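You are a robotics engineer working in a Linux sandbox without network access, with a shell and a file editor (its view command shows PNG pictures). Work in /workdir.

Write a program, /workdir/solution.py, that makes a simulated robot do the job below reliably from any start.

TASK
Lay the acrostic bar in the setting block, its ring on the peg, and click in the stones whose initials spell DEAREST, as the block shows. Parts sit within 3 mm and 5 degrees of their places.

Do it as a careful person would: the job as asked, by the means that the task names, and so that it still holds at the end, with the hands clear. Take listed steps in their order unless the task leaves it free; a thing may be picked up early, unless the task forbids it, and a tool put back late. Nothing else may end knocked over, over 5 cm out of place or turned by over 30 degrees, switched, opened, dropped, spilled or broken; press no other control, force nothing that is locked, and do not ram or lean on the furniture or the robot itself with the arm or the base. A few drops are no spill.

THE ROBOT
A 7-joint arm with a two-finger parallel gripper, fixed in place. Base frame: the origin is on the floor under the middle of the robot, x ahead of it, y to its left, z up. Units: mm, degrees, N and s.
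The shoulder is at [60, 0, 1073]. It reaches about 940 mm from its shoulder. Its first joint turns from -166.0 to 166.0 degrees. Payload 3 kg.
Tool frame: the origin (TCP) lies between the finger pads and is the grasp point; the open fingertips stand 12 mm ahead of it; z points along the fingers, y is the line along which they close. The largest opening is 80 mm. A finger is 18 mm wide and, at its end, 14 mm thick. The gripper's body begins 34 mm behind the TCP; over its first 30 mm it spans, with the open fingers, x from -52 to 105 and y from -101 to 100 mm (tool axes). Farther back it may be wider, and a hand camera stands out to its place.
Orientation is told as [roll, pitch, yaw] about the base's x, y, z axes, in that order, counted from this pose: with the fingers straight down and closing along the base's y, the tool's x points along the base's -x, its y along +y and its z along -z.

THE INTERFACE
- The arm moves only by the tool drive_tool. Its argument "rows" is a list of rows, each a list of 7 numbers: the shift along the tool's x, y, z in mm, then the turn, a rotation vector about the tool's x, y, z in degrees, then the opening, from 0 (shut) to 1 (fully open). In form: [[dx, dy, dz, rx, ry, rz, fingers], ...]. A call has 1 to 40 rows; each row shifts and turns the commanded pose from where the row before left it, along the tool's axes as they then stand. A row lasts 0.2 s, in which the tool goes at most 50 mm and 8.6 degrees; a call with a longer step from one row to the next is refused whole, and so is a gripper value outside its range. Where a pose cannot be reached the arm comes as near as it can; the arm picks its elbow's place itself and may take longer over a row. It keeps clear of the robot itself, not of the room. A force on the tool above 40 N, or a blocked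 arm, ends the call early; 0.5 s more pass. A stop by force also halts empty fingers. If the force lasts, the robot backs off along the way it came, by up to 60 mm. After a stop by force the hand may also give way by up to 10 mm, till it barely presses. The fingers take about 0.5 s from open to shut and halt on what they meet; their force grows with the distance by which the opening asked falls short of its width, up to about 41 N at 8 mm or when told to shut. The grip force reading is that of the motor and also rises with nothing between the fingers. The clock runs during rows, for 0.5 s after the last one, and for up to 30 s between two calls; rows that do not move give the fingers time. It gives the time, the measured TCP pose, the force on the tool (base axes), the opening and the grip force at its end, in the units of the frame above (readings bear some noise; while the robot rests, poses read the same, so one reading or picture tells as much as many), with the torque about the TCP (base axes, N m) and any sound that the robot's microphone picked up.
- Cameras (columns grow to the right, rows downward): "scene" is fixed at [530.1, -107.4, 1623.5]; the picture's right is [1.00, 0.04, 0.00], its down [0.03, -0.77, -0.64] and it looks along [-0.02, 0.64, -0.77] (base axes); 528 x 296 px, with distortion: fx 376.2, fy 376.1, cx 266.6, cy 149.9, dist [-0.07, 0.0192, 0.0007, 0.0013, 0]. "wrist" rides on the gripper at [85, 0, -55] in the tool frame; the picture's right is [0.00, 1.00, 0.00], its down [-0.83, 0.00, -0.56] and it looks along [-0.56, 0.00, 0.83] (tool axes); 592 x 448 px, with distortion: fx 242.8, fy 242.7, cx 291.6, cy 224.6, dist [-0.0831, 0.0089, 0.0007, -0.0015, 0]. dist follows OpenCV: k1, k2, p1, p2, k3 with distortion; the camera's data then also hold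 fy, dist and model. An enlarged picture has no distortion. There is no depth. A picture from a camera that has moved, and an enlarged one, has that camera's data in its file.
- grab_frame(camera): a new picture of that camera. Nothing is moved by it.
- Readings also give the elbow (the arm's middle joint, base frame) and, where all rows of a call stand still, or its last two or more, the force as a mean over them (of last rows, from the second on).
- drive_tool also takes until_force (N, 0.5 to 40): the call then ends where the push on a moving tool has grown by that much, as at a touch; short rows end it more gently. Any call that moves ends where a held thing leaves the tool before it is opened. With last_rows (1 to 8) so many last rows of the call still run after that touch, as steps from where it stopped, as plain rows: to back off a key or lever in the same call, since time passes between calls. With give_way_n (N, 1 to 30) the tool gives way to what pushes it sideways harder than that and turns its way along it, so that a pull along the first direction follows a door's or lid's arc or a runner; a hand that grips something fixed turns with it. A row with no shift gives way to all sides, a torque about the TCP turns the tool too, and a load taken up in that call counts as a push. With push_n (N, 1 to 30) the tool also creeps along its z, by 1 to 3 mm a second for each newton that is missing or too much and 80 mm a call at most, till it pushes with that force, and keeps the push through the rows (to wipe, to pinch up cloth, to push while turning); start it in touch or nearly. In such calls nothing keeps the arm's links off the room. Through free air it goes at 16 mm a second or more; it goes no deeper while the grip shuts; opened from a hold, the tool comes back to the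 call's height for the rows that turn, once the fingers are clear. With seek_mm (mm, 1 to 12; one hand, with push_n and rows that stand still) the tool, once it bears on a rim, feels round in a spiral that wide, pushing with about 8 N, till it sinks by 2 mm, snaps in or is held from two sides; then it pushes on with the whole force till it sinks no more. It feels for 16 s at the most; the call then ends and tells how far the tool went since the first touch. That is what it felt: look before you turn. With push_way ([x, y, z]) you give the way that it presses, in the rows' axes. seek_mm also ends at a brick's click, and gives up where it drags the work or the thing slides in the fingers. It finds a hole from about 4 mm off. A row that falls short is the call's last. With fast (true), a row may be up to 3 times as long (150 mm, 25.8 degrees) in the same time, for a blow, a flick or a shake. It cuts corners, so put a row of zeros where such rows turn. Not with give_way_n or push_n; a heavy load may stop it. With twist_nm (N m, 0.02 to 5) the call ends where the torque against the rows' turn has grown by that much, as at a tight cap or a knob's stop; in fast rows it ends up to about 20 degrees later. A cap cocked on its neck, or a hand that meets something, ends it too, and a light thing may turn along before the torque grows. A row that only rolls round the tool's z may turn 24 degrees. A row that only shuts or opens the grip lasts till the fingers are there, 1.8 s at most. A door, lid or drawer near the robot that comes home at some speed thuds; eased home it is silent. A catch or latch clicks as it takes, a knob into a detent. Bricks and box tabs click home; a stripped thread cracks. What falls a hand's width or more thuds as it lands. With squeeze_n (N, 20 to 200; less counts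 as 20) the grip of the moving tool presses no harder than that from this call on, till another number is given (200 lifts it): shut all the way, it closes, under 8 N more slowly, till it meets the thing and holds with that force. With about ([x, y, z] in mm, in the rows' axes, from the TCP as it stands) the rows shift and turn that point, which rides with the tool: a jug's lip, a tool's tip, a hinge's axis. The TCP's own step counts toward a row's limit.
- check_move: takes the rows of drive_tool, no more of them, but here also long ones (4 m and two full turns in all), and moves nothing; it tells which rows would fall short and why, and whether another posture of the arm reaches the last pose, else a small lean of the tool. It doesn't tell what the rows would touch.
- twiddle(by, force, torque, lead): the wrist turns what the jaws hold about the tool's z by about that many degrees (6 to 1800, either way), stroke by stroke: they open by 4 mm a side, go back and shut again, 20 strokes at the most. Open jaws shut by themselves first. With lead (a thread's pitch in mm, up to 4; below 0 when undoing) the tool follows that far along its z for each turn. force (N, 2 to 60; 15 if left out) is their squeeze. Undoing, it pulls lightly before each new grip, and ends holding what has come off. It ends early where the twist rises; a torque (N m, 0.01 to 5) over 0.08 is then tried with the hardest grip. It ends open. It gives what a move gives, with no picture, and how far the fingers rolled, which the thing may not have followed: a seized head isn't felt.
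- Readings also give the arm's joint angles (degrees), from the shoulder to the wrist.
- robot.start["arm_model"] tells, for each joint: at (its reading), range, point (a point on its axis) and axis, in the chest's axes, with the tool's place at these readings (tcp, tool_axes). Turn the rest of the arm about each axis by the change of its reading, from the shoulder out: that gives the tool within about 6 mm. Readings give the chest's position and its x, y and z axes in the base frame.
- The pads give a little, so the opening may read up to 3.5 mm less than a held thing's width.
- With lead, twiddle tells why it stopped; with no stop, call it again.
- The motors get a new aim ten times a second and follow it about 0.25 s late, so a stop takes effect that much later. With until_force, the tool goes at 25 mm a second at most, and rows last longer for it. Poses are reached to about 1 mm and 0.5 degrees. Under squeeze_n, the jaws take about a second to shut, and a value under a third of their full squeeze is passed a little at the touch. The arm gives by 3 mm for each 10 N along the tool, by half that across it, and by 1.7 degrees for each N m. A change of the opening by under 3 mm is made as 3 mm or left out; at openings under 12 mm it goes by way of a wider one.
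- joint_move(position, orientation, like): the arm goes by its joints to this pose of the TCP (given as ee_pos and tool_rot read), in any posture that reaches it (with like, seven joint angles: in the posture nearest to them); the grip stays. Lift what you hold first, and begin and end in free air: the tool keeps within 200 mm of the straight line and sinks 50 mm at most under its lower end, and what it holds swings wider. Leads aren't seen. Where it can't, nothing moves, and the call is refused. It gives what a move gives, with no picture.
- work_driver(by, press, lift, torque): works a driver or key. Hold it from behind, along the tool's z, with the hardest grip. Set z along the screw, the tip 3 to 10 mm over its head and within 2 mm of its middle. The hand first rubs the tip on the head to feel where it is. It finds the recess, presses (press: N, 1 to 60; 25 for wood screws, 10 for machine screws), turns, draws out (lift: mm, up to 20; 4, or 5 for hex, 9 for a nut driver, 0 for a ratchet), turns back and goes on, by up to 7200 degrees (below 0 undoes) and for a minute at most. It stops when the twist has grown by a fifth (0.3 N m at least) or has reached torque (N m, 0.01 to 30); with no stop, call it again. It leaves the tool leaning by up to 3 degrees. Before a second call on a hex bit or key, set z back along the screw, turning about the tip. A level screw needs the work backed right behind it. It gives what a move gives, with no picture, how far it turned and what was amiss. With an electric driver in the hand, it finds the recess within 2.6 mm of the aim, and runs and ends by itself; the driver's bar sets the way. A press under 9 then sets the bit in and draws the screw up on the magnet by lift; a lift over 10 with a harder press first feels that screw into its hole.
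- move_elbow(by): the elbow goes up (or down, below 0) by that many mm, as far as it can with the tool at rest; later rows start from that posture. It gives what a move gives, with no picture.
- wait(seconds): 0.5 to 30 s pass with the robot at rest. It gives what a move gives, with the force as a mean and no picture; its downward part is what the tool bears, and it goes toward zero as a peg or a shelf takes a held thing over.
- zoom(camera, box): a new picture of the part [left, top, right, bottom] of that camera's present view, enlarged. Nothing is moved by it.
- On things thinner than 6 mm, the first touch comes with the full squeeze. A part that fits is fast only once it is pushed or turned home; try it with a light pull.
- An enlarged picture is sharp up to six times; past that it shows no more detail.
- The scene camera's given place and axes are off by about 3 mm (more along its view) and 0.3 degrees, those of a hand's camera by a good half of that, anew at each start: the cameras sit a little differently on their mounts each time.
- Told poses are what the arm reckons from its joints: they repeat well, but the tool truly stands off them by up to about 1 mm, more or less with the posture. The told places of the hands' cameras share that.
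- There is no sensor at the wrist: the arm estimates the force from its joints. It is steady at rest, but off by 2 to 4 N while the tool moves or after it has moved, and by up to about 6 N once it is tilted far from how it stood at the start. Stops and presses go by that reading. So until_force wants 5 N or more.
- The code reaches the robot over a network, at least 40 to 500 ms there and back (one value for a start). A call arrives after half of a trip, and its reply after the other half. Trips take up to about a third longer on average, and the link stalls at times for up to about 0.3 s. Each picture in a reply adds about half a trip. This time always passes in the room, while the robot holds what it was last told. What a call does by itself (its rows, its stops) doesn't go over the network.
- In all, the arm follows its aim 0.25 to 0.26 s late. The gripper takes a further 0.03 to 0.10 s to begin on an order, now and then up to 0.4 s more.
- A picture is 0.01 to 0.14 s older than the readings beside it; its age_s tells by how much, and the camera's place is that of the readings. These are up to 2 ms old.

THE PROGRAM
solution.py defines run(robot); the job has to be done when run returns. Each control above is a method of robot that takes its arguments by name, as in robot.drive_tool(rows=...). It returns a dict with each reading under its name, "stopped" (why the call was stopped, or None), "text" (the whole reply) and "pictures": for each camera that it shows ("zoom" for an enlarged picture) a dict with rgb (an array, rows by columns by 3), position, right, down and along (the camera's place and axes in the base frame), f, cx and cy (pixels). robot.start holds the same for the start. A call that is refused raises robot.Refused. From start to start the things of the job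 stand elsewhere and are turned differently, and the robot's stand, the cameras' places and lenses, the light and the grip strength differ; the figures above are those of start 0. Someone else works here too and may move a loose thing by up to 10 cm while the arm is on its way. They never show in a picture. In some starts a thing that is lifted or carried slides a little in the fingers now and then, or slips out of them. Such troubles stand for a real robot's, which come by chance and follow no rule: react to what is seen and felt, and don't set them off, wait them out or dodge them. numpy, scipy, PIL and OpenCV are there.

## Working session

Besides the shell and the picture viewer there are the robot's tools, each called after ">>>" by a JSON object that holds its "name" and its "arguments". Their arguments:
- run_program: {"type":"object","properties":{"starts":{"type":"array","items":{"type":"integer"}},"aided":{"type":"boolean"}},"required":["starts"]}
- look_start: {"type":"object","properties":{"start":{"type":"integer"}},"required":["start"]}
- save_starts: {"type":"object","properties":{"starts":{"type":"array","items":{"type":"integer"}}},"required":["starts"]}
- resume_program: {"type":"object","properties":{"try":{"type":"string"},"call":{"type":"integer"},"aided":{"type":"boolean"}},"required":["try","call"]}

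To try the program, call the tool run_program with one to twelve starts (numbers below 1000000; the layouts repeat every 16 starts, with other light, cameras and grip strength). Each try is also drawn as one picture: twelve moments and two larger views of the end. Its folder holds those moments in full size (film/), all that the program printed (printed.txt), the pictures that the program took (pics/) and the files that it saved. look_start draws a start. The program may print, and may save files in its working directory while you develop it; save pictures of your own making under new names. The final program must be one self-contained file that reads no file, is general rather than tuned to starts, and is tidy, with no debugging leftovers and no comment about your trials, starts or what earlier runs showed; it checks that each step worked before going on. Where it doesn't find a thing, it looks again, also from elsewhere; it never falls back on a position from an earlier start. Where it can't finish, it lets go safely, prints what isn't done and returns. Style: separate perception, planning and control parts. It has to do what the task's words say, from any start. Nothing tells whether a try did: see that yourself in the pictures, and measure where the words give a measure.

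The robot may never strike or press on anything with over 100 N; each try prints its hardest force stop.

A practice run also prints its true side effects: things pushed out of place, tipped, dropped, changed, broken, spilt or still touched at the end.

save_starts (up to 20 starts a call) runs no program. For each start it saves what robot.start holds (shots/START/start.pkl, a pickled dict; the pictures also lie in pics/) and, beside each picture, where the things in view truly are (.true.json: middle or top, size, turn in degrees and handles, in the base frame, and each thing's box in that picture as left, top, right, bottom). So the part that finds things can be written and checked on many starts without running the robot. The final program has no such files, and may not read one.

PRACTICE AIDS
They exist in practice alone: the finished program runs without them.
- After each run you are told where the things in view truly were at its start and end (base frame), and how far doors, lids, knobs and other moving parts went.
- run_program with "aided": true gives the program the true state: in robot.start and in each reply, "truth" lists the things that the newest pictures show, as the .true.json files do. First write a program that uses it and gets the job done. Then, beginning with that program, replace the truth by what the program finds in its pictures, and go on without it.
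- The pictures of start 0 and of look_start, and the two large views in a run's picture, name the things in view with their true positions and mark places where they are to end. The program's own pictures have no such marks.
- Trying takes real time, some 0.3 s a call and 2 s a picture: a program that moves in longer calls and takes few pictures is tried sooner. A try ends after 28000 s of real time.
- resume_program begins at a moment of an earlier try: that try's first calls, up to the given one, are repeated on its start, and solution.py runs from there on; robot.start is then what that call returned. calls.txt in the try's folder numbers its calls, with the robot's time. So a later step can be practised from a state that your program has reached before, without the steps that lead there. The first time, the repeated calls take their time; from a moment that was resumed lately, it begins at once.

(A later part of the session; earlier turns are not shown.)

```bash
cd /workdir/dev; cat p0_head.py p1_models.py p7_arm.py devtail.py
```

```text
"""Lay the acrostic bar in the setting block and click in the stones D-E-A-R-E-S-T.

The file has four parts: geometry and part models, perception, planning, control.
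Lengths are in mm, angles in degrees, forces in N; the frame is the robot's base.
"""
import itertools
import math
from dataclasses import dataclass, field, replace
from functools import cached_property, lru_cache

import cv2
import numpy as np
from scipy.optimize import least_squares
from scipy.spatial.transform import Rotation

# ======================================================================
# Geometry
# ======================================================================

UP = np.array([0.0, 0.0, 1.0])
FINGERS_DOWN = np.diag([-1.0, 1.0, -1.0])


def unit(v):
    return v / np.maximum(np.linalg.norm(v, axis=-1, keepdims=True), 1e-9)


def turn(axis, angle):
    """Matrix of a turn about 'x', 'y' or 'z'."""
    c, s = math.cos(math.radians(angle)), math.sin(math.radians(angle))
    return np.array({"x": [[1, 0, 0], [0, c, -s], [0, s, c]],
                     "y": [[c, 0, s], [0, 1, 0], [-s, 0, c]],
                     "z": [[c, -s, 0], [s, c, 0], [0, 0, 1]]}[axis], float)


def spin(vector):
    """Matrix of a rotation vector."""
    return Rotation.from_rotvec(vector, degrees=True).as_matrix()


def wrap(angle):
    return (angle + 180.0) % 360.0 - 180.0


def bearing(v):
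    return math.degrees(math.atan2(v[1], v[0]))


def angle_between(a, b):
    return math.degrees(math.acos(np.clip(unit(a) @ unit(b), -1.0, 1.0)))


@dataclass
class Pose:
    """A rigid frame: origin p, and axes as the columns of R."""
    p: np.ndarray
    R: np.ndarray

    def __call__(self, points):
        return np.asarray(points, float) @ self.R.T + self.p

    def __matmul__(self, other):
        return Pose(self(other.p), self.R @ other.R)

    def local(self, points):
        return (np.asarray(points, float) - self.p) @ self.R

    def inverse(self):
        return Pose(-self.p @ self.R, self.R.T)

    def shifted(self, offset):
        return Pose(self.p + offset, self.R)

    def nudged(self, step):
        """Shifted and turned by six numbers given in its own axes."""
        return self @ Pose(np.asarray(step[:3], float), spin(step[3:6]))

    def turned_about(self, pivot, R):
        """Turned about a point, both given in its own axes."""
        return self @ Pose(pivot - R @ pivot, R)

    @property
    def axis(self):
        return self.R[:, 2]

    @property
    def yaw(self):
        return bearing(self.R[:, 0])

    @property
    def lean(self):
        return angle_between(self.axis, UP)


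def level_pose(p, yaw):
    return Pose(np.array(p, float), turn("z", yaw))


IDENTITY = level_pose((0, 0, 0), 0)


# ======================================================================
# Part models
# ======================================================================

WORD = ("diamond", "emerald", "amethyst", "ruby", "emerald", "sapphire", "topaz")
PITCH = 23.0
ROW = np.array([(PITCH * (i - 3), 0.0, 0.0) for i in range(len(WORD))])

# Stone: origin in the middle of the cup, z from the pin to the gem.
CUP_HALF = 4.0
PIN_LENGTH = 5.0
STONE_PROFILE = np.array([(-9.0, 1.9), (-7.9, 2.95), (-4.0, 2.95), (-3.95, 7.5),   # (z, radius)
                          (3.45, 7.5), (4.2, 6.6), (6.85, 5.25), (8.05, 3.45)])


def circle(centre, radius, count):
    """Points and tangents of a level circle."""
    a = (np.arange(count) + 0.5) * 2 * np.pi / count
    out = np.stack([np.cos(a), np.sin(a), 0 * a], 1)
    return centre + radius * out, np.cross(UP, out)


def segment(a, b, count):
    """Points and tangents of a straight edge."""
    a, b = np.array(a, float), np.array(b, float)
    t = (np.arange(count)[:, None] + 0.5) / count
    return a + t * (b - a), np.tile(unit(b - a), (count, 1))


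def joined(edges):
    return tuple(np.concatenate(part) for part in zip(*edges))


def in_sight_on_stone(points, eye):
    """Which points of a stone are not hidden by the stone itself."""
    path = points[:, None] + np.linspace(0.7, 18, 30)[:, None] * unit(eye - points)[:, None]
    radius = np.interp(path[..., 2], *STONE_PROFILE.T, left=0, right=0)
    return ~(np.hypot(path[..., 0], path[..., 1]) < radius - 0.12).any(1)


def stone_edges(eye):
    """The rims and the outline of a stone that show from eye (stone frame)."""
    edges = [circle(UP * z, radius, count)
             for (z, radius), count in zip(STONE_PROFILE, (16, 16, 24, 40, 40, 36, 20, 24))]
    toward = math.atan2(eye[1], eye[0])
    for i, count in ((1, 4), (3, 7), (5, 2), (6, 1)):
        (z0, r0), (z1, r1) = STONE_PROFILE[i:i + 2]
        cosine = (r0 + (eye[2] - z0) * (r1 - r0) / (z1 - z0)) / max(np.hypot(*eye[:2]), 1e-6)
        if abs(cosine) < 1:
            for a in toward + math.acos(cosine) * np.array([1, -1]):
                out = np.array([math.cos(a), math.sin(a), 0])
                edges.append(segment(r0 * out + z0 * UP, r1 * out + z1 * UP, count))
    points, tangents = joined(edges)
    seen = in_sight_on_stone(points, eye)
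    return points[seen], tangents[seen]


def stone_surface(eye, heights):
    """Points on a stone's side at these heights that face eye (stone frame)."""
    points, normals = [], []
    for z in heights:
        below, radius, above = np.interp(z + np.array([-0.1, 0, 0.1]), *STONE_PROFILE.T)
        ring, tangents = circle(z * UP, radius, 20)
        points.append(ring)
        normals.append(unit(np.cross(tangents, UP) + UP * (below - above) / 0.2))
    points, normals = np.concatenate(points), np.concatenate(normals)
    points = points[(normals * unit(eye - points)).sum(1) > 0.3]
    return points[in_sight_on_stone(points, eye)]


def stone_metal(eye):
    """Points of a stone's golden cup and pin that show from eye."""
    if eye[2] < -0.3 * np.linalg.norm(eye):
        ends = np.concatenate([circle(-4 * UP, radius, 16)[0] for radius in (4.0, 6.0)])
    else:
        ends = circle(3.85 * UP, 7.1, 20)[0]
    return np.concatenate([stone_surface(eye, (-6.0, -2.5, 0.0, 2.5)), ends[in_sight_on_stone(ends, eye)]])


def stone_gem(eye):
    """Points of a stone's gem that show from eye."""
    points = stone_surface(eye, (4.9, 5.6, 6.3, 7.4))
    if eye[2] > 0.3 * np.linalg.norm(eye):
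        points = np.concatenate([points] + [circle(8.05 * UP, radius, 12)[0] for radius in (1.2, 2.6)])
    return points


def resting_height(lean):
    """How high the cup's middle is when a stone leans that much on a level top."""
    heights, radii = STONE_PROFILE.T
    return float(np.max(radii * math.sin(math.radians(lean)) - heights * math.cos(math.radians(lean))))


# The leans in which a stone can rest: on its pin, on pin and cup, on its side, on the gem's
# flank, on the gem's top.
RESTING_LEANS = (0.0, 46.0, 90.0, 132.0, 180.0)


# Block: origin at the middle dot of its legend, x from D to T, y toward the bar's bed.
BLOCK_HEIGHT = 18.0
BLOCK_MIDDLE = (-1.0, 19.4)
BLOCK_HALF = (106.0, 35.0)
PEG = np.array([-90.0, 31.5, 9.0])
DOT_RADIUS = 4.15


def legend_edges(_eye):
    return joined([circle(dot, DOT_RADIUS, 24) for dot in ROW[1:]])


# Bar: origin on its top at the middle socket, the ring toward -x.
BAR_HALF = (86.0, 12.0)
BAR_THICKNESS = 6.0
RING = np.array([-95.0, 0.0, -2.0])
BAR_ON_BLOCK = level_pose((PEG[0] - RING[0], PEG[1], BAR_THICKNESS), 0)


def bar_edges(eye, filled=()):
    """The edges of the bar that show from eye (bar frame), without the filled sockets."""
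    x, y = BAR_HALF
    edges = [segment((-x, y, 0), (x, y, 0), 50), segment((-x, -y, 0), (x, -y, 0), 50),
             segment((x, -y, 0), (x, y, 0), 10), circle(RING, 3.5, 20)]
    rim, tangents = circle(RING, 9.4, 40)
    edges.append((rim[rim[:, 0] < -x - 3], tangents[rim[:, 0] < -x - 3]))
    edges += [circle(socket, 4.4, 20) for i, socket in enumerate(ROW) if i not in filled]
    return joined(edges)


# The rest on which the bar lies at first.
REST_HALF = (65.0, 12.0)
REST_HEIGHT = 11.0

# Stone stand: origin in the middle of its top, the name strip toward -y.
STAND_HALF = (164.0, 20.0)
STAND_HEIGHT = 10.0
STAND_STRIP = (-18.5, -9.0)


def stand_edges(_eye):
    x, y = STAND_HALF
    return joined([segment((-x, v, 0), (x, v, 0), 30) for v in (*STAND_STRIP, y)]
                  + [segment((u, -y, 0), (u, y, 0), 10) for u in (-x, x)]
                  + [circle((36.0 * i, 5.0, 0), 3.1, 10) for i in range(-4, 5)])


# ======================================================================
# Control: the arm
# ======================================================================

TOUCH = 8.0     # N: a push that counts as a touch


class Setback(Exception):
    """A step did not work out; the job looks again and retries."""


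class Impasse(Setback):
    """Retrying the step would not help."""


def zoom_box(low, high, size):
    """A box of the picture's shape around the pixels low to high, at most six times enlarged."""
    half = size / 2 * np.clip(((high - low) / size).max(), 1 / 6, 1)
    middle = np.clip((low + high) / 2, half, size - half)
    return [int(round(v)) for v in (*(middle - half), *(middle + half))]


class Arm:
    """The arm, its gripper and its hand camera."""

    def __init__(self, robot):
        self.robot = robot
        self.snaps = 0
        self._read(robot.start)
        self.opening = min(self.width, 80.0)
        self.lens = self._frame("wrist")
        self.camera = self.pose.inverse() @ self.lens.told
        self.mount = IDENTITY

    def _read(self, reply):
        roll, tilt, heading = reply["tool_rot"]
        self.pose = Pose(np.array(reply["ee_pos"], float), tool_axes(heading, tilt, roll))
        self.width = reply["width"]
        self.snaps += sum("snap" in line for line in reply["text"].splitlines() if line.startswith("heard"))

    def _frame(self, camera):
        return View(self.robot.grab_frame(camera=camera)["pictures"][camera])

    @property
    def loaded(self):
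        """Whether the fingers are shut on something."""
        return self.opening == 0.0 and self.width > 8.0

    def follow(self, poses, **options):
        """Drives through the poses, one row each. Returns why it stopped, or None."""
        steps = [a.inverse() @ b for a, b in zip([self.pose] + poses, poses)]
        rows = [[*step.p.tolist(), *Rotation.from_matrix(step.R).as_rotvec(degrees=True).tolist(),
                 self.opening / 80.0] for step in steps]
        for first in range(0, len(rows), 40):
            reply = self.robot.drive_tool(rows=rows[first:first + 40], **options)
            self._read(reply)
            if reply["stopped"]:
                return reply["stopped"]
        return None

    def slide(self, goal, step, **options):
        """Goes straight to goal, by step in each row."""
        return self.follow(glide(self.pose, goal, step), **options)

    def rise(self, height):
        self.slide(self.pose.shifted(height * UP), 7.0)

    def lower(self, goal, clear, beyond=0.0):
        """Lines up at clear above goal, then goes down to beyond under it, or to a touch.

        Each stage mends the error of the last. Returns how far above goal the tool ends.
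        """
        for height, step in ((clear + 7.0, 8.0), (clear, 4.0), (-beyond, 1.6 if beyond > 1.0 else 2.5)):
            if self.pose.p[2] > goal.p[2] + height + 2.0:
                if self.slide(goal.shifted(height * UP), step, until_force=TOUCH):
                    break
        return self.pose.p[2] - goal.p[2]

    def push(self, force):
        """Pushes down with this force, then eases off.

        Under load the arm gives away from its shoulder, so the aim leans a little toward it.
        """
        way = -UP - 0.12 * turn("z", outward(self.pose.p))[:, 0]
        self.slide(self.pose.shifted((6.0 + 0.9 * force) * way), 1.0, until_force=force)

    def wipe(self, shift):
        """Shifts level while bearing down, which drags along what lies under the fingers."""
        self.slide(self.pose.shifted(shift), 1.0, push_n=TOUCH, push_way=(-UP @ self.pose.R).tolist())

    def grip(self, opening):
        self.opening = opening
        self.follow([self.pose] * 2)

    def look(self, points, margin):
        """An enlarged picture of these points and margin around them."""
        eye = self.pose @ self.camera @ self.mount
        points = np.reshape(points, (-1, 3))
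        pixels = self.lens.project(points, eye)
        pad = margin * self.lens.focal[0] / max(eye.local(points)[:, 2].min(), 30.0)
        box = zoom_box(pixels.min(0) - pad, pixels.max(0) + pad, self.lens.size)
        return View(self.robot.zoom(camera="wrist", box=box)["pictures"]["zoom"], self.mount)

    def tiles(self, camera):
        """Overlapping enlarged parts of a camera's view, from the middle outward."""
        size = self._frame(camera).size
        middles = grid((1 / 6, 5 / 6, 5), (1 / 6, 5 / 6, 5))
        for middle in sorted(middles, key=lambda m: np.linalg.norm(m - (0.5, 0.6))):
            box = zoom_box(size * (middle - 1 / 6), size * (middle + 1 / 6), size)
            yield View(self.robot.zoom(camera=camera, box=box)["pictures"]["zoom"])

import pickle, builtins, traceback, time
_out = open('out.txt', 'w')
def P(*a):
    builtins.print(*[np.round(x, 2).tolist() if isinstance(x, np.ndarray) else round(x, 2) if isinstance(x, float) else x for x in a], file=_out, flush=True)
class Recorder:
    def __init__(self, robot):
        global _rec; _rec = self; self._r = robot; self.start = robot.start; self.Refused = robot.Refused; self.n = 0
        self._f = open('calls.pkl', 'wb'); self._put('start', {}, robot.start); self.truth = robot.start.get('truth')
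    def _put(self, name, kw, r):
        r = dict(r); r['pictures'] = {k: dict(v, rgb=cv2.imencode('.png', v['rgb'])[1]) for k, v in r.get('pictures', {}).items()}
        pickle.dump((name, kw, r), self._f); self._f.flush()
    def __getattr__(self, name):
        def call(**kw):
            r = getattr(self._r, name)(**kw); self.n += 1; self._put(name, kw, r)
            if r.get('truth'): self.truth = r['truth']
            if 'ee_pos' in r:
                extra = [l for l in r['text'].split('\n') if not l.startswith(('t:', 'ee_pos', 'tool_rot', 'wrist_force', 'moment', 'width', 'grasp_force', 'joint', 'elbow', 'chest', 'mean force', 'stops so far'))]
                P(' #%d' % self.n, len(kw.get('rows', [])), {k: v for k, v in kw.items() if k != 'rows'} or '', r['ee_pos'], r['tool_rot'], 'w', r['width'], r['grasp_force'], 'F', r['wrist_force'], 't', r['t'], extra or '')
            else:
                P(' #%d' % self.n, name)
            return r
        return call
def TR(p, name='stone'):
    T=[t for t in (_rec.truth or []) if name in t['name'] and 'stand' not in t['name'] and 'rest' not in t['name']]
    T.sort(key=lambda t:np.linalg.norm(np.array(t['centre'])-p))
    return (T[0]['name'][:5],T[0]['centre'],T[0]['tilt'],T[0]['yaw']) if T else None
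```

```bash
cd /workdir/dev; cat p5_plan.py p6_grasp.py
```

```text
# ======================================================================
# Planning: reach, room for the hand, routes
# ======================================================================

SHOULDER = np.array([60.0, 0.0, 1073.0])
FULL_STRETCH = 714.5        # the wrist is kept this near to the shoulder
HEADINGS = (-102.0, 190.0)  # what the last joint allows, counted from the arm's direction
TRAVEL_HEIGHT = 42.0        # over the table, for the lowest point of hand and load
FINGERTIP = (9.0, 12.0)     # a fingertip's corner along the tool's x and z


def tool_axes(heading, tilt, roll=0.0):
    """Tool axes; a positive tilt leans the hand toward heading and raises the camera."""
    return turn("z", heading) @ turn("y", tilt) @ turn("x", roll) @ FINGERS_DOWN


def outward(p):
    return bearing(p - SHOULDER)


def tool_angles(pose):
    """Heading, tilt and roll, the heading wound as the last joint has to take it."""
    roll, tilt, heading = Rotation.from_matrix(pose.R @ FINGERS_DOWN).as_euler("xyz", degrees=True)
    middle = outward(pose.p) + np.mean(HEADINGS)
    return np.array([middle + wrap(heading - middle), tilt, roll])


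def stretch(pose):
    """How far the wrist is from the shoulder."""
    x, y, z = pose.local(SHOULDER)
    return math.hypot(math.hypot(x, y) - 88.0, z + 207.0)


def strain(pose):
    """The cost of holding a pose: 0 if easy, infinite if the arm cannot."""
    reach = stretch(pose)
    if reach > FULL_STRETCH or not HEADINGS[0] <= tool_angles(pose)[0] - outward(pose.p) <= HEADINGS[1]:
        return math.inf
    return 0.08 * max(reach - 690.0, 0.0)


def within_reach(pose):
    """The pose, drawn level toward the robot as far as needed."""
    while stretch(pose) > FULL_STRETCH + 1 and np.hypot(*pose.p[:2]) > 300:
        pose = pose.shifted(-2.0 * turn("z", outward(pose.p))[:, 0])
    return pose


def glide(start, goal, step=40.0, swing=8.0):
    """Poses from start (left out) to goal, at most step and swing apart."""
    first, last = tool_angles(start), tool_angles(goal)
    count = math.ceil(max(np.linalg.norm(goal.p - start.p) / step, abs(last - first).sum() / swing, 1))
    return [Pose(start.p + t * (goal.p - start.p), tool_axes(*(first + t * (last - first))))
            for t in np.arange(1, count + 1) / count]


def grid(*spans):
    """Points of a box; each span is (low, high, count)."""
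    return np.array(list(itertools.product(*(np.linspace(*span) for span in spans))))


@lru_cache(maxsize=None)
def hand_points(opening):
    """Points on the fingers, the gripper's body and the camera (tool frame)."""
    inner, (half, tip) = opening / 2, FINGERTIP
    finger = np.concatenate([grid((-half, half, 7), (inner, inner + 14 + 0.36 * back, 5), (tip - back, tip, 1))
                             for back in (0, 2, 4, 7, 10, 14, 19, 25, 32)])
    return np.concatenate([finger, finger * (1, -1, 1), grid((-52, 35, 8), (-101, 101, 21), (-31, -31, 1)),
                           grid((45, 105, 7), (-24, 24, 5), (-31, -31, 1))])


BAR_POINTS = grid((-105, 86, 20), (-12, 12, 3), (-BAR_THICKNESS, 0, 2))
STONE_POINTS = np.concatenate([circle(z * UP, radius, 12)[0] for z, radius in STONE_PROFILE])
NO_POINTS = np.zeros((0, 3))


@dataclass
class Prism:
    """Something that stands on the table: a rounded rectangle whose top is at pose."""
    pose: Pose
    half: tuple
    radius: float = 0.0

    def beside(self, points):
        """Level distance of points from the outline, below 0 inside."""
        over = abs(self.pose.local(points)[..., :2]) - self.half
        return np.linalg.norm(np.maximum(over, 0), axis=-1) + np.minimum(over.max(-1), 0) - self.radius


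def room(points, prisms):
    """How far the points could move sideways before they meet something."""
    gaps = [prism.beside(points[points[:, 2] < prism.pose.p[2] + 0.6]) for prism in prisms]
    return float(np.concatenate(gaps).min(initial=50.0))


def raised(pose, points, prisms, floor):
    """The pose, lifted till its points (tool frame) pass over floor and all prisms."""
    placed = pose(points)
    lift = floor - placed[:, 2].min()
    for prism in prisms:
        near = placed[prism.beside(placed) < 20.0]
        lift = max(lift, prism.pose.p[2] + 8.0 - near[:, 2].min(initial=np.inf))
    return pose.shifted(max(lift, 0.0) * UP)


def route(start, goal, points, bench):
    """Poses that lead straight up from start and across to a safe height over goal."""
    prisms, floor = bench.prisms(), bench.table + TRAVEL_HEIGHT
    first, last = (raised(pose, points, prisms, floor) for pose in (start, goal))
    across = [within_reach(raised(pose, points, prisms, floor)) for pose in glide(first, last, 35.0, 7.0)]
    poses = glide(start, first, 12.0) + [first] if first.p[2] > start.p[2] + 0.5 else []
    for a, b in zip([first] + across, across):
        poses += glide(a, b, 48.0)
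    return poses


@dataclass(eq=False)
class Stone:
    """What is known of a loose stone. Until it is studied, place and kind are guesses."""
    pose: Pose
    kind: str = None
    studied: bool = False
    failed: list = field(default_factory=list)


@dataclass
class Bench:
    """What is known of the bench."""
    block: Pose
    bar: Pose = None
    rest: Pose = None
    stand: Pose = None
    stones: list = field(default_factory=list)
    filled: set = field(default_factory=set)

    @property
    def table(self):
        return self.block.p[2] - BLOCK_HEIGHT

    def on_table(self, x, y, height=0.0):
        """A frame at this place along and across the block, height over the table."""
        return level_pose(self.block((x, y, height - BLOCK_HEIGHT)), self.block.yaw)

    def seat(self, slot):
        """Where the middle of a stone's cup is once it has clicked in."""
        return self.bar(ROW[slot] + CUP_HALF * UP)

    def fixtures(self):
        """The block, the bar's rest and the stand, as far as they have been found."""
        parts = ((self.on_table(*BLOCK_MIDDLE, BLOCK_HEIGHT), BLOCK_HALF),
                 (self.rest, REST_HALF), (self.stand, STAND_HALF))
        return [Prism(pose, half) for pose, half in parts if pose]

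    def grounds(self, place):
        """Heights of the tops that a stone near place may lie on."""
        heights = [self.table] + [prism.pose.p[2] for prism in self.fixtures() if prism.beside(place) < 12]
        if self.stand and inside(self.stand, STAND_HALF, place, 8):
            heights.append(self.stand.p[2] - PIN_LENGTH)
        if self.bar and inside(self.bar, BAR_HALF, place, 8):
            heights += [self.bar.p[2], self.bar.p[2] + 1 - PIN_LENGTH]
        return heights

    def prisms(self, *without):
        """Everything that the hand has to keep off. The unexplored back counts as piled up."""
        prisms = self.fixtures() + [Prism(self.on_table(0, 0), (2000, 2000)),
                                    Prism(level_pose(self.block(PEG), 0), (0, 0), 3.0),
                                    Prism(self.on_table(0, 590, 30), (2000, 500)),
                                    Prism(self.on_table(0, 660, 120), (2000, 500))]
        if self.bar and not any(thing is self.bar for thing in without):
            prisms += [Prism(level_pose(self.bar((x, 0, 0)), self.bar.yaw), (12, 12))
                       for x in np.linspace(-93, 74, 8)]
        prisms += [Prism(level_pose(self.seat(slot) + z * UP, 0), (0, 0), radius)
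                   for slot in self.filled for z, radius in ((3.9, 7.5), (6.0, 6.4), (8.0, 5.3))]
        return prisms + [Prism(level_pose(stone.pose.p + 11 * UP, 0), (0, 0), 10.0 if stone.studied else 14.0)
                         for stone in self.stones if not any(thing is stone for thing in without)]

# ======================================================================
# Planning: views, grasps and places
# ======================================================================

BAR_OPENINGS = (36.0, 33.0, 30.0, 28.5, 27.0)   # to go down round the bar
BAR_RELEASE = 29.0
STONE_OPENING = 23.0    # to go down round a stone
STONE_RELEASE = 18.5    # to let go of one between its neighbours
TILTS = (-15, -10, -5, 0, 5, 10, 15, 20, 25, 30, 35, 40)
TURNING_HOLD = np.array([-3.0, 0.0, 8.8])   # a stone's middle, for tilting it either way near the table
NO_WAY = -math.inf


def best_of(options):
    """Of (score, plan) pairs, the plan with the highest score, or None if none will do."""
    score, plan = max(options, key=lambda option: option[0], default=(NO_WAY, None))
    return plan if score > NO_WAY else None


def view_pose(camera, target, distance, heading, tilt, dip=0.0):
    """The tool pose that shows target from distance, dip above the picture's middle."""
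    axes = tool_axes(heading, tilt)
    sight = axes @ turn("y", -dip) @ camera.axis
    return within_reach(Pose(target - distance * sight - axes @ camera.p, axes))


def ease(tool, opening, prisms, least_gap=1.0):
    """How good a tool pose is for room and reach."""
    cost = strain(tool)
    if cost == math.inf:
        return NO_WAY
    gap = room(tool(hand_points(opening)), prisms)
    return min(gap, 4.5) - cost if gap > least_gap else NO_WAY


@dataclass
class Grasp:
    """A way to take a thing: the tool's pose, the thing's pose in it, the opening on the way down."""
    tool: Pose
    held: Pose
    opening: float
    release_tilt: float = 0.0
    sets: bool = False

    def like(self, other):
        return (abs(tool_angles(self.tool) - tool_angles(other.tool)) < (25, 12, 90)).all()


def plan_bar_grasp(bench):
    """The best grasp across the bar's width, or None.

    The fingers' sloping backs may come nearer to things than their tips to the bar.
    """
    prisms, options = bench.prisms(bench.bar), []
    for flip, along, lift, opening in itertools.product((0, 180), (-15, -35, 10, 30), (1.4, 2.8), BAR_OPENINGS):
        held = Pose(np.array([along, 0.0, FINGERTIP[1] - BAR_THICKNESS + lift]), tool_axes(flip, 0)).inverse()
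        tool = bench.bar @ held.inverse()
        gap = min(room(tool(hand_points(opening)), prisms) + 1.2, opening / 2 - BAR_HALF[1], 5.0)
        if gap > 0.0:
            penalty = flip / 180 + abs(along + 15) / 20 + lift + strain(tool)
            options.append((gap - penalty, Grasp(tool, held, opening)))
    return best_of(options)


def plan_bar_release(block, held):
    """The tool pose in which the held bar, or a finger, touches down in the bed, or None.

    Where upright fingers do not reach, the bar rolls on its lower edge as little as it must.
    """
    points = np.concatenate([hand_points(2 * BAR_HALF[1]), held(BAR_POINTS)])
    for roll in sorted(range(-24, 25), key=abs):
        edge = np.array([0.0, -math.copysign(BAR_HALF[1], roll), 1.0 - BAR_THICKNESS])
        tool = (block @ BAR_ON_BLOCK).turned_about(edge, turn("x", roll)) @ held.inverse()
        tool = tool.shifted((block.p[2] - tool(points)[:, 2].min()) * UP)
        if strain(tool) < math.inf:
            return tool
    return None


def hold_for_setting(tilt):
    """Where a stone belongs between the pads if the hand is to set it at this tilt.

    The lowest corner of the fingers stays above the cup's bottom and near the stone's axis.
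    """
    slope, over = math.radians(abs(tilt)), CUP_HALF - 1.0
    along = np.clip(1.2 / max(math.tan(slope), 1e-3), 3.3, FINGERTIP[0])
    x = -FINGERTIP[0] + along * math.cos(slope) + over * math.sin(slope)
    z = FINGERTIP[1] + along * math.sin(slope) - over * math.cos(slope)
    return Pose(np.array([math.copysign(1.0, tilt) * x, 0.0, z]), tool_axes(0.0, tilt).T)


def ways_to_reach(bench, place, held, opening):
    """(ease, tool pose) for each heading with which held, a frame in the hand, gets upright to place."""
    prisms = bench.prisms(bench.bar)
    tools = [level_pose(place, bench.bar.yaw + yaw) @ held.inverse() for yaw in range(0, 360, 3)]
    return [(ease(tool, opening, prisms, 0.0) - 0.002 * abs(tool_angles(tool)[0] - outward(tool.p) - 110), tool)
            for tool in tools]


def plan_setting(bench, slot, held):
    """The best tool pose that puts a stone, held like this, into its seat, or None."""
    return best_of(ways_to_reach(bench, bench.seat(slot), held, STONE_RELEASE))


def plan_touch(bench, place):
    """The tool pose in which the shut fingers' lowest edge touches place, or None."""
    edge = np.array([1.0 - FINGERTIP[0], 0.0, FINGERTIP[1]])
    return best_of((score - 0.03 * tilt, tool) for tilt in TILTS if tilt >= 10
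                   for score, tool in ways_to_reach(bench, place, Pose(edge, tool_axes(0.0, tilt).T), 0.0))


def plan_drag(bench):
    """The point of the bar's top at the end that is most out of place, and the shift it needs."""
    handles = np.array([(-80.0, 0.0, 0.0), (57.0, 0.0, 0.0)])
    shifts = ((bench.block @ BAR_ON_BLOCK)(handles) - bench.bar(handles)) * (1, 1, 0)
    worst = np.linalg.norm(shifts, axis=1).argmax()
    return bench.bar(handles[worst]), shifts[worst]


class StonePlanner:
    """Plans how stones get into one socket.

    A stone that leans too far to be set at once is turned from one resting lean to the next.
    """

    def __init__(self, bench, slot):
        self.bench = bench
        ways = {tilt: ways_to_reach(bench, bench.seat(slot), hold_for_setting(tilt), STONE_RELEASE)
                for tilt in TILTS}
        self.settings = {tilt: max(score for score, _ in options) for tilt, options in ways.items()}

    @staticmethod
    def _ways(pose, askew=(0,)):
        """Headings for the hand, each with the stone's lean toward it."""
        if not 15 < pose.lean < 165:
            return [(heading, 180.0 * round(pose.lean / 180)) for heading in range(0, 360, 10)]
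        return [(bearing(pose.axis) + flip + off, sign * pose.lean)
                for flip, sign in ((0, 1), (180, -1)) for off in askew]

    def _to_set(self, pose):
        for (heading, lean), (tilt, setting) in itertools.product(self._ways(pose), self.settings.items()):
            if TILTS[0] - 3 <= tilt + lean <= TILTS[-1] + 3:
                held, axes = hold_for_setting(tilt), tool_axes(heading, tilt + lean)
                tool = Pose(pose.p - axes @ held.p, axes)
                yield setting - 0.03 * abs(tilt - 5), Grasp(tool, held, STONE_OPENING, tilt, sets=True)

    def _to_put_down(self, pose, next_lean, askew=(0,), opening=STONE_OPENING):
        for (heading, lean), tilt in itertools.product(self._ways(pose, askew), TILTS):
            axes = tool_axes(heading, tilt)
            tool = Pose(pose.p - axes @ TURNING_HOLD, axes)
            upright_tilt = tilt - lean
            held = Pose(TURNING_HOLD, tool_axes(0.0, upright_tilt).T if next_lean is not None else axes.T @ pose.R)
            releases = [tilt] if next_lean is None else [wrap(upright_tilt + s * next_lean) for s in (1, -1)]
            for release in releases:
                if TILTS[0] <= release <= TILTS[-1]:
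                    extreme = max(abs(tilt - 11), abs(release - 11))
                    yield -0.08 * extreme, Grasp(tool, held, opening, release)

    def _best(self, options, stone, prisms):
        def score(merit, grasp):
            roundabout = abs(tool_angles(grasp.tool)[0] - outward(grasp.tool.p) - 120)
            repeats = sum(grasp.like(failed) for failed in stone.failed if failed)
            return merit + ease(grasp.tool, grasp.opening, prisms) - 0.004 * roundabout - 3.0 * repeats

        return best_of((score(merit, grasp), grasp) for merit, grasp in options)

    def _advance(self, stone, prisms, wanted):
        """A grasp that sets the stone or turns it nearer to upright, or None."""
        pose = stone.pose
        grasp = self._best(self._to_set(pose), stone, prisms) if wanted else None
        nearer = [lean for lean in RESTING_LEANS[1:] if lean < pose.lean - 20]
        return grasp or (self._best(self._to_put_down(pose, nearer[-1]), stone, prisms) if nearer else None)

    def grasp(self, stone, wanted):
        """The best grasp of a stone, or None. If it cannot be advanced it is moved into the open."""
        prisms = self.bench.prisms(stone)
        return (self._advance(stone, prisms, wanted)
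                or self._best(self._to_put_down(stone.pose, None), stone, prisms)
                or self._best(self._to_put_down(stone.pose, None, (-90, -60, -30, 30, 60), 27.0), stone, prisms))

    def place(self, grasp):
        """The tool pose that puts a held stone on a free part of the table, or None."""
        bench, prisms = self.bench, self.bench.prisms()
        spots = bench.block(grid((-240, 240, 25), (-110, 30, 8), (-BLOCK_HEIGHT, 0, 1)))
        free = np.array([room(spot[None] + 3 * UP, prisms) for spot in spots])
        cost = (0.005 * np.linalg.norm(spots - grasp.tool.p, axis=1) - 0.2 * free
                + 0.03 * np.maximum(np.hypot(*(spots - SHOULDER)[:, :2].T) - 720, 0))
        fallback = None
        for spot, off in itertools.product(spots[np.argsort(cost)[:8]], (135, 100, 170, 70, 0, -45, 45, -80)):
            axes = tool_axes(outward(spot) + off, grasp.release_tilt)
            lying = Pose(spot, axes @ grasp.held.R)
            lying = lying.shifted(resting_height(lying.lean) * UP)
            tool = lying @ grasp.held.inverse()
            if ease(tool, grasp.opening, prisms) > 3.0:
                fallback = fallback or tool
                if self._advance(Stone(lying), prisms, True):
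                    return tool
        return fallback
```

>>> {"name": "run_program", "arguments": {"starts": [194,196,201,202,203,206,199], "aided": true}}

```text
start 194: the program ran to its end; ended at 271 s after 169 calls; force stops 0; side effects: none; picture: runs/013_start194/film.png
truly, at the start (base frame, mm): acrostic bar middle [621.0, 433.0, 774.0], turned -51.0 degrees; sapphire stone middle [464.0, 605.0, 769.0], turned -29.0 degrees; emerald stone middle [521.0, 646.0, 769.0], turned -108.0 degrees; ruby stone middle [669.0, 238.0, 769.0], turned 141.0 degrees; topaz stone middle [494.0, 536.0, 769.0], turned -59.0 degrees; diamond stone middle [515.0, 599.0, 769.0], turned -70.0 degrees; emerald stone middle [762.0, 336.0, 769.0], turned -50.0 degrees; amethyst stone middle [723.0, 301.0, 769.0], turned -124.0 degrees; coral stone middle [608.0, 365.0, 774.0], turned -45.0 degrees; stone stand middle [554.0, 412.0, 765.0], turned -45.0 degrees; bar rest middle [627.0, 426.0, 765.0], turned -51.0 degrees; jet stone middle [481.0, 492.0, 774.0], turned -45.0 degrees; setting block middle [654.0, 513.0, 773.0], turned -45.0 degrees
truly, at the end (base frame, mm): acrostic bar middle [660.0, 524.0, 781.0], turned -45.0 degrees; sapphire stone middle [699.0, 485.0, 788.0], turned -44.0 degrees; emerald stone middle [683.0, 502.0, 788.0], turned -124.0 degrees; ruby stone middle [667.0, 518.0, 788.0], turned 163.0 degrees; topaz stone middle [716.0, 469.0, 788.0], turned -87.0 degrees; diamond stone middle [618.0, 567.0, 788.0], turned -37.0 degrees; emerald stone middle [634.0, 550.0, 788.0], turned -37.0 degrees; amethyst stone middle [650.0, 534.0, 788.0], turned -102.0 degrees; coral stone middle [608.0, 365.0, 774.0], turned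 -45.0 degrees; stone stand middle [554.0, 412.0, 765.0], turned -45.0 degrees; bar rest middle [626.0, 425.0, 765.0], turned -51.0 degrees; jet stone middle [481.0, 492.0, 774.0], turned -45.0 degrees; setting block middle [654.0, 513.0, 773.0], turned -45.0 degrees
truly, parts that move: punch drawer slides from 0 (shut) to 135 (open) mm: 0 at the start, 0 to 0 on the way, 0 at the end; punch lever turns from -18 (shut) to 8 (open) degrees: -18 at the start, -18 to -18 on the way, -18 at the end; punch ram slides from -18 (shut) to 8 (open) mm: -17.6 at the start, -17.6 to -17.6 on the way, -17.6 at the end
The bar is laid and spells DEAREST.

start 196: the program ran to its end; ended at 259 s after 171 calls; force stops 0; side effects: none; picture: runs/013_start196/film.png
truly, at the start (base frame, mm): acrostic bar middle [377.0, 536.0, 774.0], turned -44.0 degrees; sapphire stone middle [281.0, 647.0, 769.0], turned 17.0 degrees; emerald stone middle [475.0, 424.0, 769.0], turned -69.0 degrees; ruby stone middle [521.0, 412.0, 769.0], turned 52.0 degrees; topaz stone middle [495.0, 298.0, 769.0], turned 20.0 degrees; diamond stone middle [240.0, 691.0, 769.0], turned 71.0 degrees; emerald stone middle [581.0, 355.0, 769.0], turned 73.0 degrees; amethyst stone middle [534.0, 333.0, 769.0], turned -168.0 degrees; jet stone middle [304.0, 528.0, 774.0], turned -45.0 degrees; stone stand middle [377.0, 448.0, 765.0], turned -45.0 degrees
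truly, at the end (base frame, mm): acrostic bar middle [483.0, 560.0, 781.0], turned -45.0 degrees; sapphire stone middle [522.0, 521.0, 788.0], turned -20.0 degrees; emerald stone middle [506.0, 537.0, 788.0], turned -85.0 degrees; ruby stone middle [489.0, 553.0, 788.0], turned 47.0 degrees; topaz stone middle [539.0, 505.0, 788.0], turned 28.0 degrees; diamond stone middle [440.0, 602.0, 788.0], turned 39.0 degrees; emerald stone middle [457.0, 585.0, 788.0], turned 76.0 degrees; amethyst stone middle [473.0, 569.0, 788.0], turned -174.0 degrees; jet stone middle [304.0, 528.0, 774.0], turned -45.0 degrees; stone stand middle [377.0, 448.0, 765.0], turned -45.0 degrees
truly, parts that move: punch drawer slides from 0 (shut) to 135 (open) mm: 0 at the start, 0 to 0 on the way, 0 at the end; punch lever turns from -18 (shut) to 8 (open) degrees: -18 at the start, -18 to -18 on the way, -18 at the end; punch ram slides from -18 (shut) to 8 (open) mm: -17.6 at the start, -17.6 to -17.6 on the way, -17.6 at the end
The bar is laid and spells DEAREST.

start 201: the program ran to its end; ended at 322 s after 208 calls; force stops 0; side effects: none; picture: runs/013_start201/film.png
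truly, at the start (base frame, mm): acrostic bar middle [550.0, 505.0, 774.0], turned -37.0 degrees; sapphire stone middle [462.0, 593.0, 769.0], turned 160.0 degrees; emerald stone middle [391.0, 651.0, 769.0], turned 57.0 degrees; ruby stone middle [570.0, 346.0, 769.0], turned -133.0 degrees; topaz stone middle [730.0, 436.0, 769.0], turned 81.0 degrees; diamond stone middle [762.0, 412.0, 769.0], turned 177.0 degrees; emerald stone middle [705.0, 284.0, 769.0], turned 149.0 degrees; amethyst stone middle [669.0, 368.0, 769.0], turned -120.0 degrees
truly, at the end (base frame, mm): acrostic bar middle [625.0, 559.0, 781.0], turned -45.0 degrees; sapphire stone middle [664.0, 520.0, 788.0], turned 143.0 degrees; emerald stone middle [598.0, 585.0, 788.0], turned 42.0 degrees; ruby stone middle [631.0, 553.0, 788.0], turned 163.0 degrees; topaz stone middle [680.0, 504.0, 788.0], turned 83.0 degrees; diamond stone middle [582.0, 601.0, 788.0], turned 156.0 degrees; emerald stone middle [647.0, 537.0, 788.0], turned -178.0 degrees; amethyst stone middle [615.0, 569.0, 788.0], turned -119.0 degrees
truly, parts that move: punch drawer slides from 0 (shut) to 135 (open) mm: 0 at the start, 0 to 0 on the way, 0 at the end; punch lever turns from -18 (shut) to 8 (open) degrees: -18 at the start, -18 to -18 on the way, -18 at the end; punch ram slides from -18 (shut) to 8 (open) mm: -17.6 at the start, -17.6 to -17.6 on the way, -17.6 at the end
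Setback: stopped on the way: stopped in row 9: the held thing left the tool; the commanded pose is now the measured one.
The bar is laid and spells DEAREST.

start 202: the program ran to its end; ended at 266 s after 173 calls; force stops 0; side effects: none; picture: runs/013_start202/film.png
truly, at the start (base frame, mm): acrostic bar middle [525.0, 381.0, 774.0], turned -46.0 degrees; sapphire stone middle [673.0, 239.0, 769.0], turned 25.0 degrees; emerald stone middle [577.0, 235.0, 769.0], turned 154.0 degrees; ruby stone middle [391.0, 555.0, 769.0], turned 61.0 degrees; topaz stone middle [419.0, 615.0, 769.0], turned -144.0 degrees; diamond stone middle [390.0, 372.0, 769.0], turned -164.0 degrees; emerald stone middle [623.0, 263.0, 769.0], turned 23.0 degrees; amethyst stone middle [541.0, 218.0, 769.0], turned -140.0 degrees; coral stone middle [502.0, 330.0, 774.0], turned -45.0 degrees; stone stand middle [448.0, 377.0, 765.0], turned -45.0 degrees
truly, at the end (base frame, mm): acrostic bar middle [554.0, 489.0, 781.0], turned -45.0 degrees; sapphire stone middle [593.0, 450.0, 788.0], turned 34.0 degrees; emerald stone middle [528.0, 514.0, 788.0], turned 147.0 degrees; ruby stone middle [561.0, 482.0, 788.0], turned 33.0 degrees; topaz stone middle [610.0, 433.0, 788.0], turned -177.0 degrees; diamond stone middle [512.0, 531.0, 788.0], turned 155.0 degrees; emerald stone middle [577.0, 466.0, 788.0], turned 27.0 degrees; amethyst stone middle [544.0, 498.0, 788.0], turned -118.0 degrees; coral stone middle [502.0, 330.0, 774.0], turned -45.0 degrees; stone stand middle [448.0, 377.0, 765.0], turned -45.0 degrees
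truly, parts that move: punch drawer slides from 0 (shut) to 135 (open) mm: 0 at the start, 0 to 0 on the way, 0 at the end; punch lever turns from -18 (shut) to 8 (open) degrees: -18 at the start, -18 to -18 on the way, -18 at the end; punch ram slides from -18 (shut) to 8 (open) mm: -17.6 at the start, -17.6 to -17.6 on the way, -17.6 at the end
The bar is laid and spells DEAREST.

start 203: the program ran to its end; ended at 284 s after 180 calls; force stops 1, the hardest at 40 N; side effects: none; picture: runs/013_start203/film.png
truly, at the start (base frame, mm): acrostic bar middle [586.0, 467.0, 774.0], turned -51.0 degrees; sapphire stone middle [571.0, 354.0, 769.0], turned 98.0 degrees; emerald stone middle [740.0, 387.0, 769.0], turned 118.0 degrees; ruby stone middle [530.0, 592.0, 769.0], turned -53.0 degrees; topaz stone middle [567.0, 631.0, 769.0], turned -45.0 degrees; diamond stone middle [737.0, 272.0, 769.0], turned -133.0 degrees; emerald stone middle [470.0, 652.0, 769.0], turned -4.0 degrees; amethyst stone middle [501.0, 410.0, 769.0], turned -128.0 degrees
truly, at the end (base frame, mm): acrostic bar middle [660.0, 523.0, 781.0], turned -45.0 degrees; sapphire stone middle [699.0, 484.0, 788.0], turned 175.0 degrees; emerald stone middle [634.0, 549.0, 788.0], turned 130.0 degrees; ruby stone middle [667.0, 517.0, 788.0], turned -60.0 degrees; topaz stone middle [716.0, 468.0, 788.0], turned -77.0 degrees; diamond stone middle [618.0, 565.0, 788.0], turned -98.0 degrees; emerald stone middle [683.0, 501.0, 788.0], turned -23.0 degrees; amethyst stone middle [650.0, 533.0, 788.0], turned 174.0 degrees
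truly, parts that move: punch drawer slides from 0 (shut) to 135 (open) mm: 0 at the start, 0 to 0 on the way, 0 at the end
The bar is laid and spells DEAREST.

start 206: the program ran to its end; ended at 390 s after 262 calls; force stops 0; side effects: none; picture: runs/013_start206/film.png
truly, at the start (base frame, mm): acrostic bar middle [482.0, 505.0, 774.0], turned -46.0 degrees; sapphire stone middle [603.0, 285.0, 769.0], turned 142.0 degrees; emerald stone middle [402.0, 428.0, 769.0], turned 141.0 degrees; ruby stone middle [676.0, 393.0, 769.0], turned 62.0 degrees; topaz stone middle [708.0, 315.0, 769.0], turned 68.0 degrees; diamond stone middle [702.0, 421.0, 769.0], turned 60.0 degrees; emerald stone middle [377.0, 607.0, 769.0], turned 135.0 degrees; amethyst stone middle [641.0, 328.0, 769.0], turned 18.0 degrees; coral stone middle [502.0, 400.0, 774.0], turned -45.0 degrees; stone stand middle [447.0, 448.0, 765.0], turned -45.0 degrees; jet stone middle [375.0, 528.0, 774.0], turned -45.0 degrees; bar rest middle [488.0, 499.0, 765.0], turned -46.0 degrees; setting block middle [548.0, 548.0, 773.0], turned -45.0 degrees
truly, at the end (base frame, mm): acrostic bar middle [554.0, 560.0, 781.0], turned -45.0 degrees; sapphire stone middle [593.0, 521.0, 788.0], turned -128.0 degrees; emerald stone middle [528.0, 586.0, 788.0], turned 94.0 degrees; ruby stone middle [560.0, 553.0, 788.0], turned -100.0 degrees; topaz stone middle [609.0, 505.0, 788.0], turned 71.0 degrees; diamond stone middle [511.0, 602.0, 788.0], turned 40.0 degrees; emerald stone middle [577.0, 537.0, 788.0], turned 109.0 degrees; amethyst stone middle [544.0, 569.0, 788.0], turned 23.0 degrees; coral stone middle [502.0, 400.0, 774.0], turned -45.0 degrees; stone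 stand middle [447.0, 448.0, 765.0], turned -45.0 degrees; jet stone middle [375.0, 528.0, 774.0], turned -45.0 degrees; bar rest middle [488.0, 498.0, 765.0], turned -46.0 degrees; setting block middle [548.0, 548.0, 773.0], turned -45.0 degrees
truly, parts that move: punch drawer slides from 0 (shut) to 135 (open) mm: 0 at the start, 0 to 0 on the way, 0 at the end; punch ram slides from -18 (shut) to 8 (open) mm: -17.6 at the start, -17.6 to -17.6 on the way, -17.6 at the end
Setback: stopped on the way: stopped in row 11: the held thing left the tool; the commanded pose is now the measured one.
Setback: stopped on the way: stopped in row 8: the held thing left the tool; the commanded pose is now the measured one.
The bar is laid and spells DEAREST.

start 199: the program ran to its end; ended at 388 s after 217 calls; force stops 0; side effects: none; picture: runs/013_start199/film.png
truly, at the start (base frame, mm): acrostic bar middle [570.0, 573.0, 774.0], turned -47.0 degrees; sapphire stone middle [391.0, 733.0, 769.0], turned 19.0 degrees; emerald stone middle [696.0, 450.0, 769.0], turned -50.0 degrees; ruby stone middle [828.0, 441.0, 769.0], turned -159.0 degrees; topaz stone middle [721.0, 370.0, 769.0], turned 21.0 degrees; diamond stone middle [425.0, 553.0, 769.0], turned 58.0 degrees; emerald stone middle [721.0, 516.0, 769.0], turned -60.0 degrees; amethyst stone middle [520.0, 751.0, 769.0], turned -47.0 degrees; jet stone middle [450.0, 601.0, 774.0], turned -44.0 degrees; stone stand middle [524.0, 522.0, 765.0], turned -44.0 degrees
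truly, at the end (base frame, mm): acrostic bar middle [625.0, 631.0, 781.0], turned -45.0 degrees; sapphire stone middle [664.0, 592.0, 788.0], turned 0.0 degrees; emerald stone middle [599.0, 656.0, 788.0], turned -42.0 degrees; ruby stone middle [631.0, 624.0, 788.0], turned 162.0 degrees; topaz stone middle [680.0, 575.0, 788.0], turned 39.0 degrees; diamond stone middle [582.0, 673.0, 788.0], turned -44.0 degrees; emerald stone middle [648.0, 608.0, 788.0], turned -89.0 degrees; amethyst stone middle [615.0, 640.0, 788.0], turned -96.0 degrees; jet stone middle [450.0, 601.0, 774.0], turned -44.0 degrees; stone stand middle [524.0, 522.0, 765.0], turned -44.0 degrees
truly, parts that move: punch drawer slides from 0 (shut) to 135 (open) mm: 0 at the start, 0 to 0 on the way, 0 at the end; punch lever turns from -18 (shut) to 8 (open) degrees: -18 at the start, -18 to -18 on the way, -18 at the end; punch ram slides from -18 (shut) to 8 (open) mm: -17.6 at the start, -17.6 to -17.6 on the way, -17.6 at the end
The bar is laid and spells DEAREST.
```

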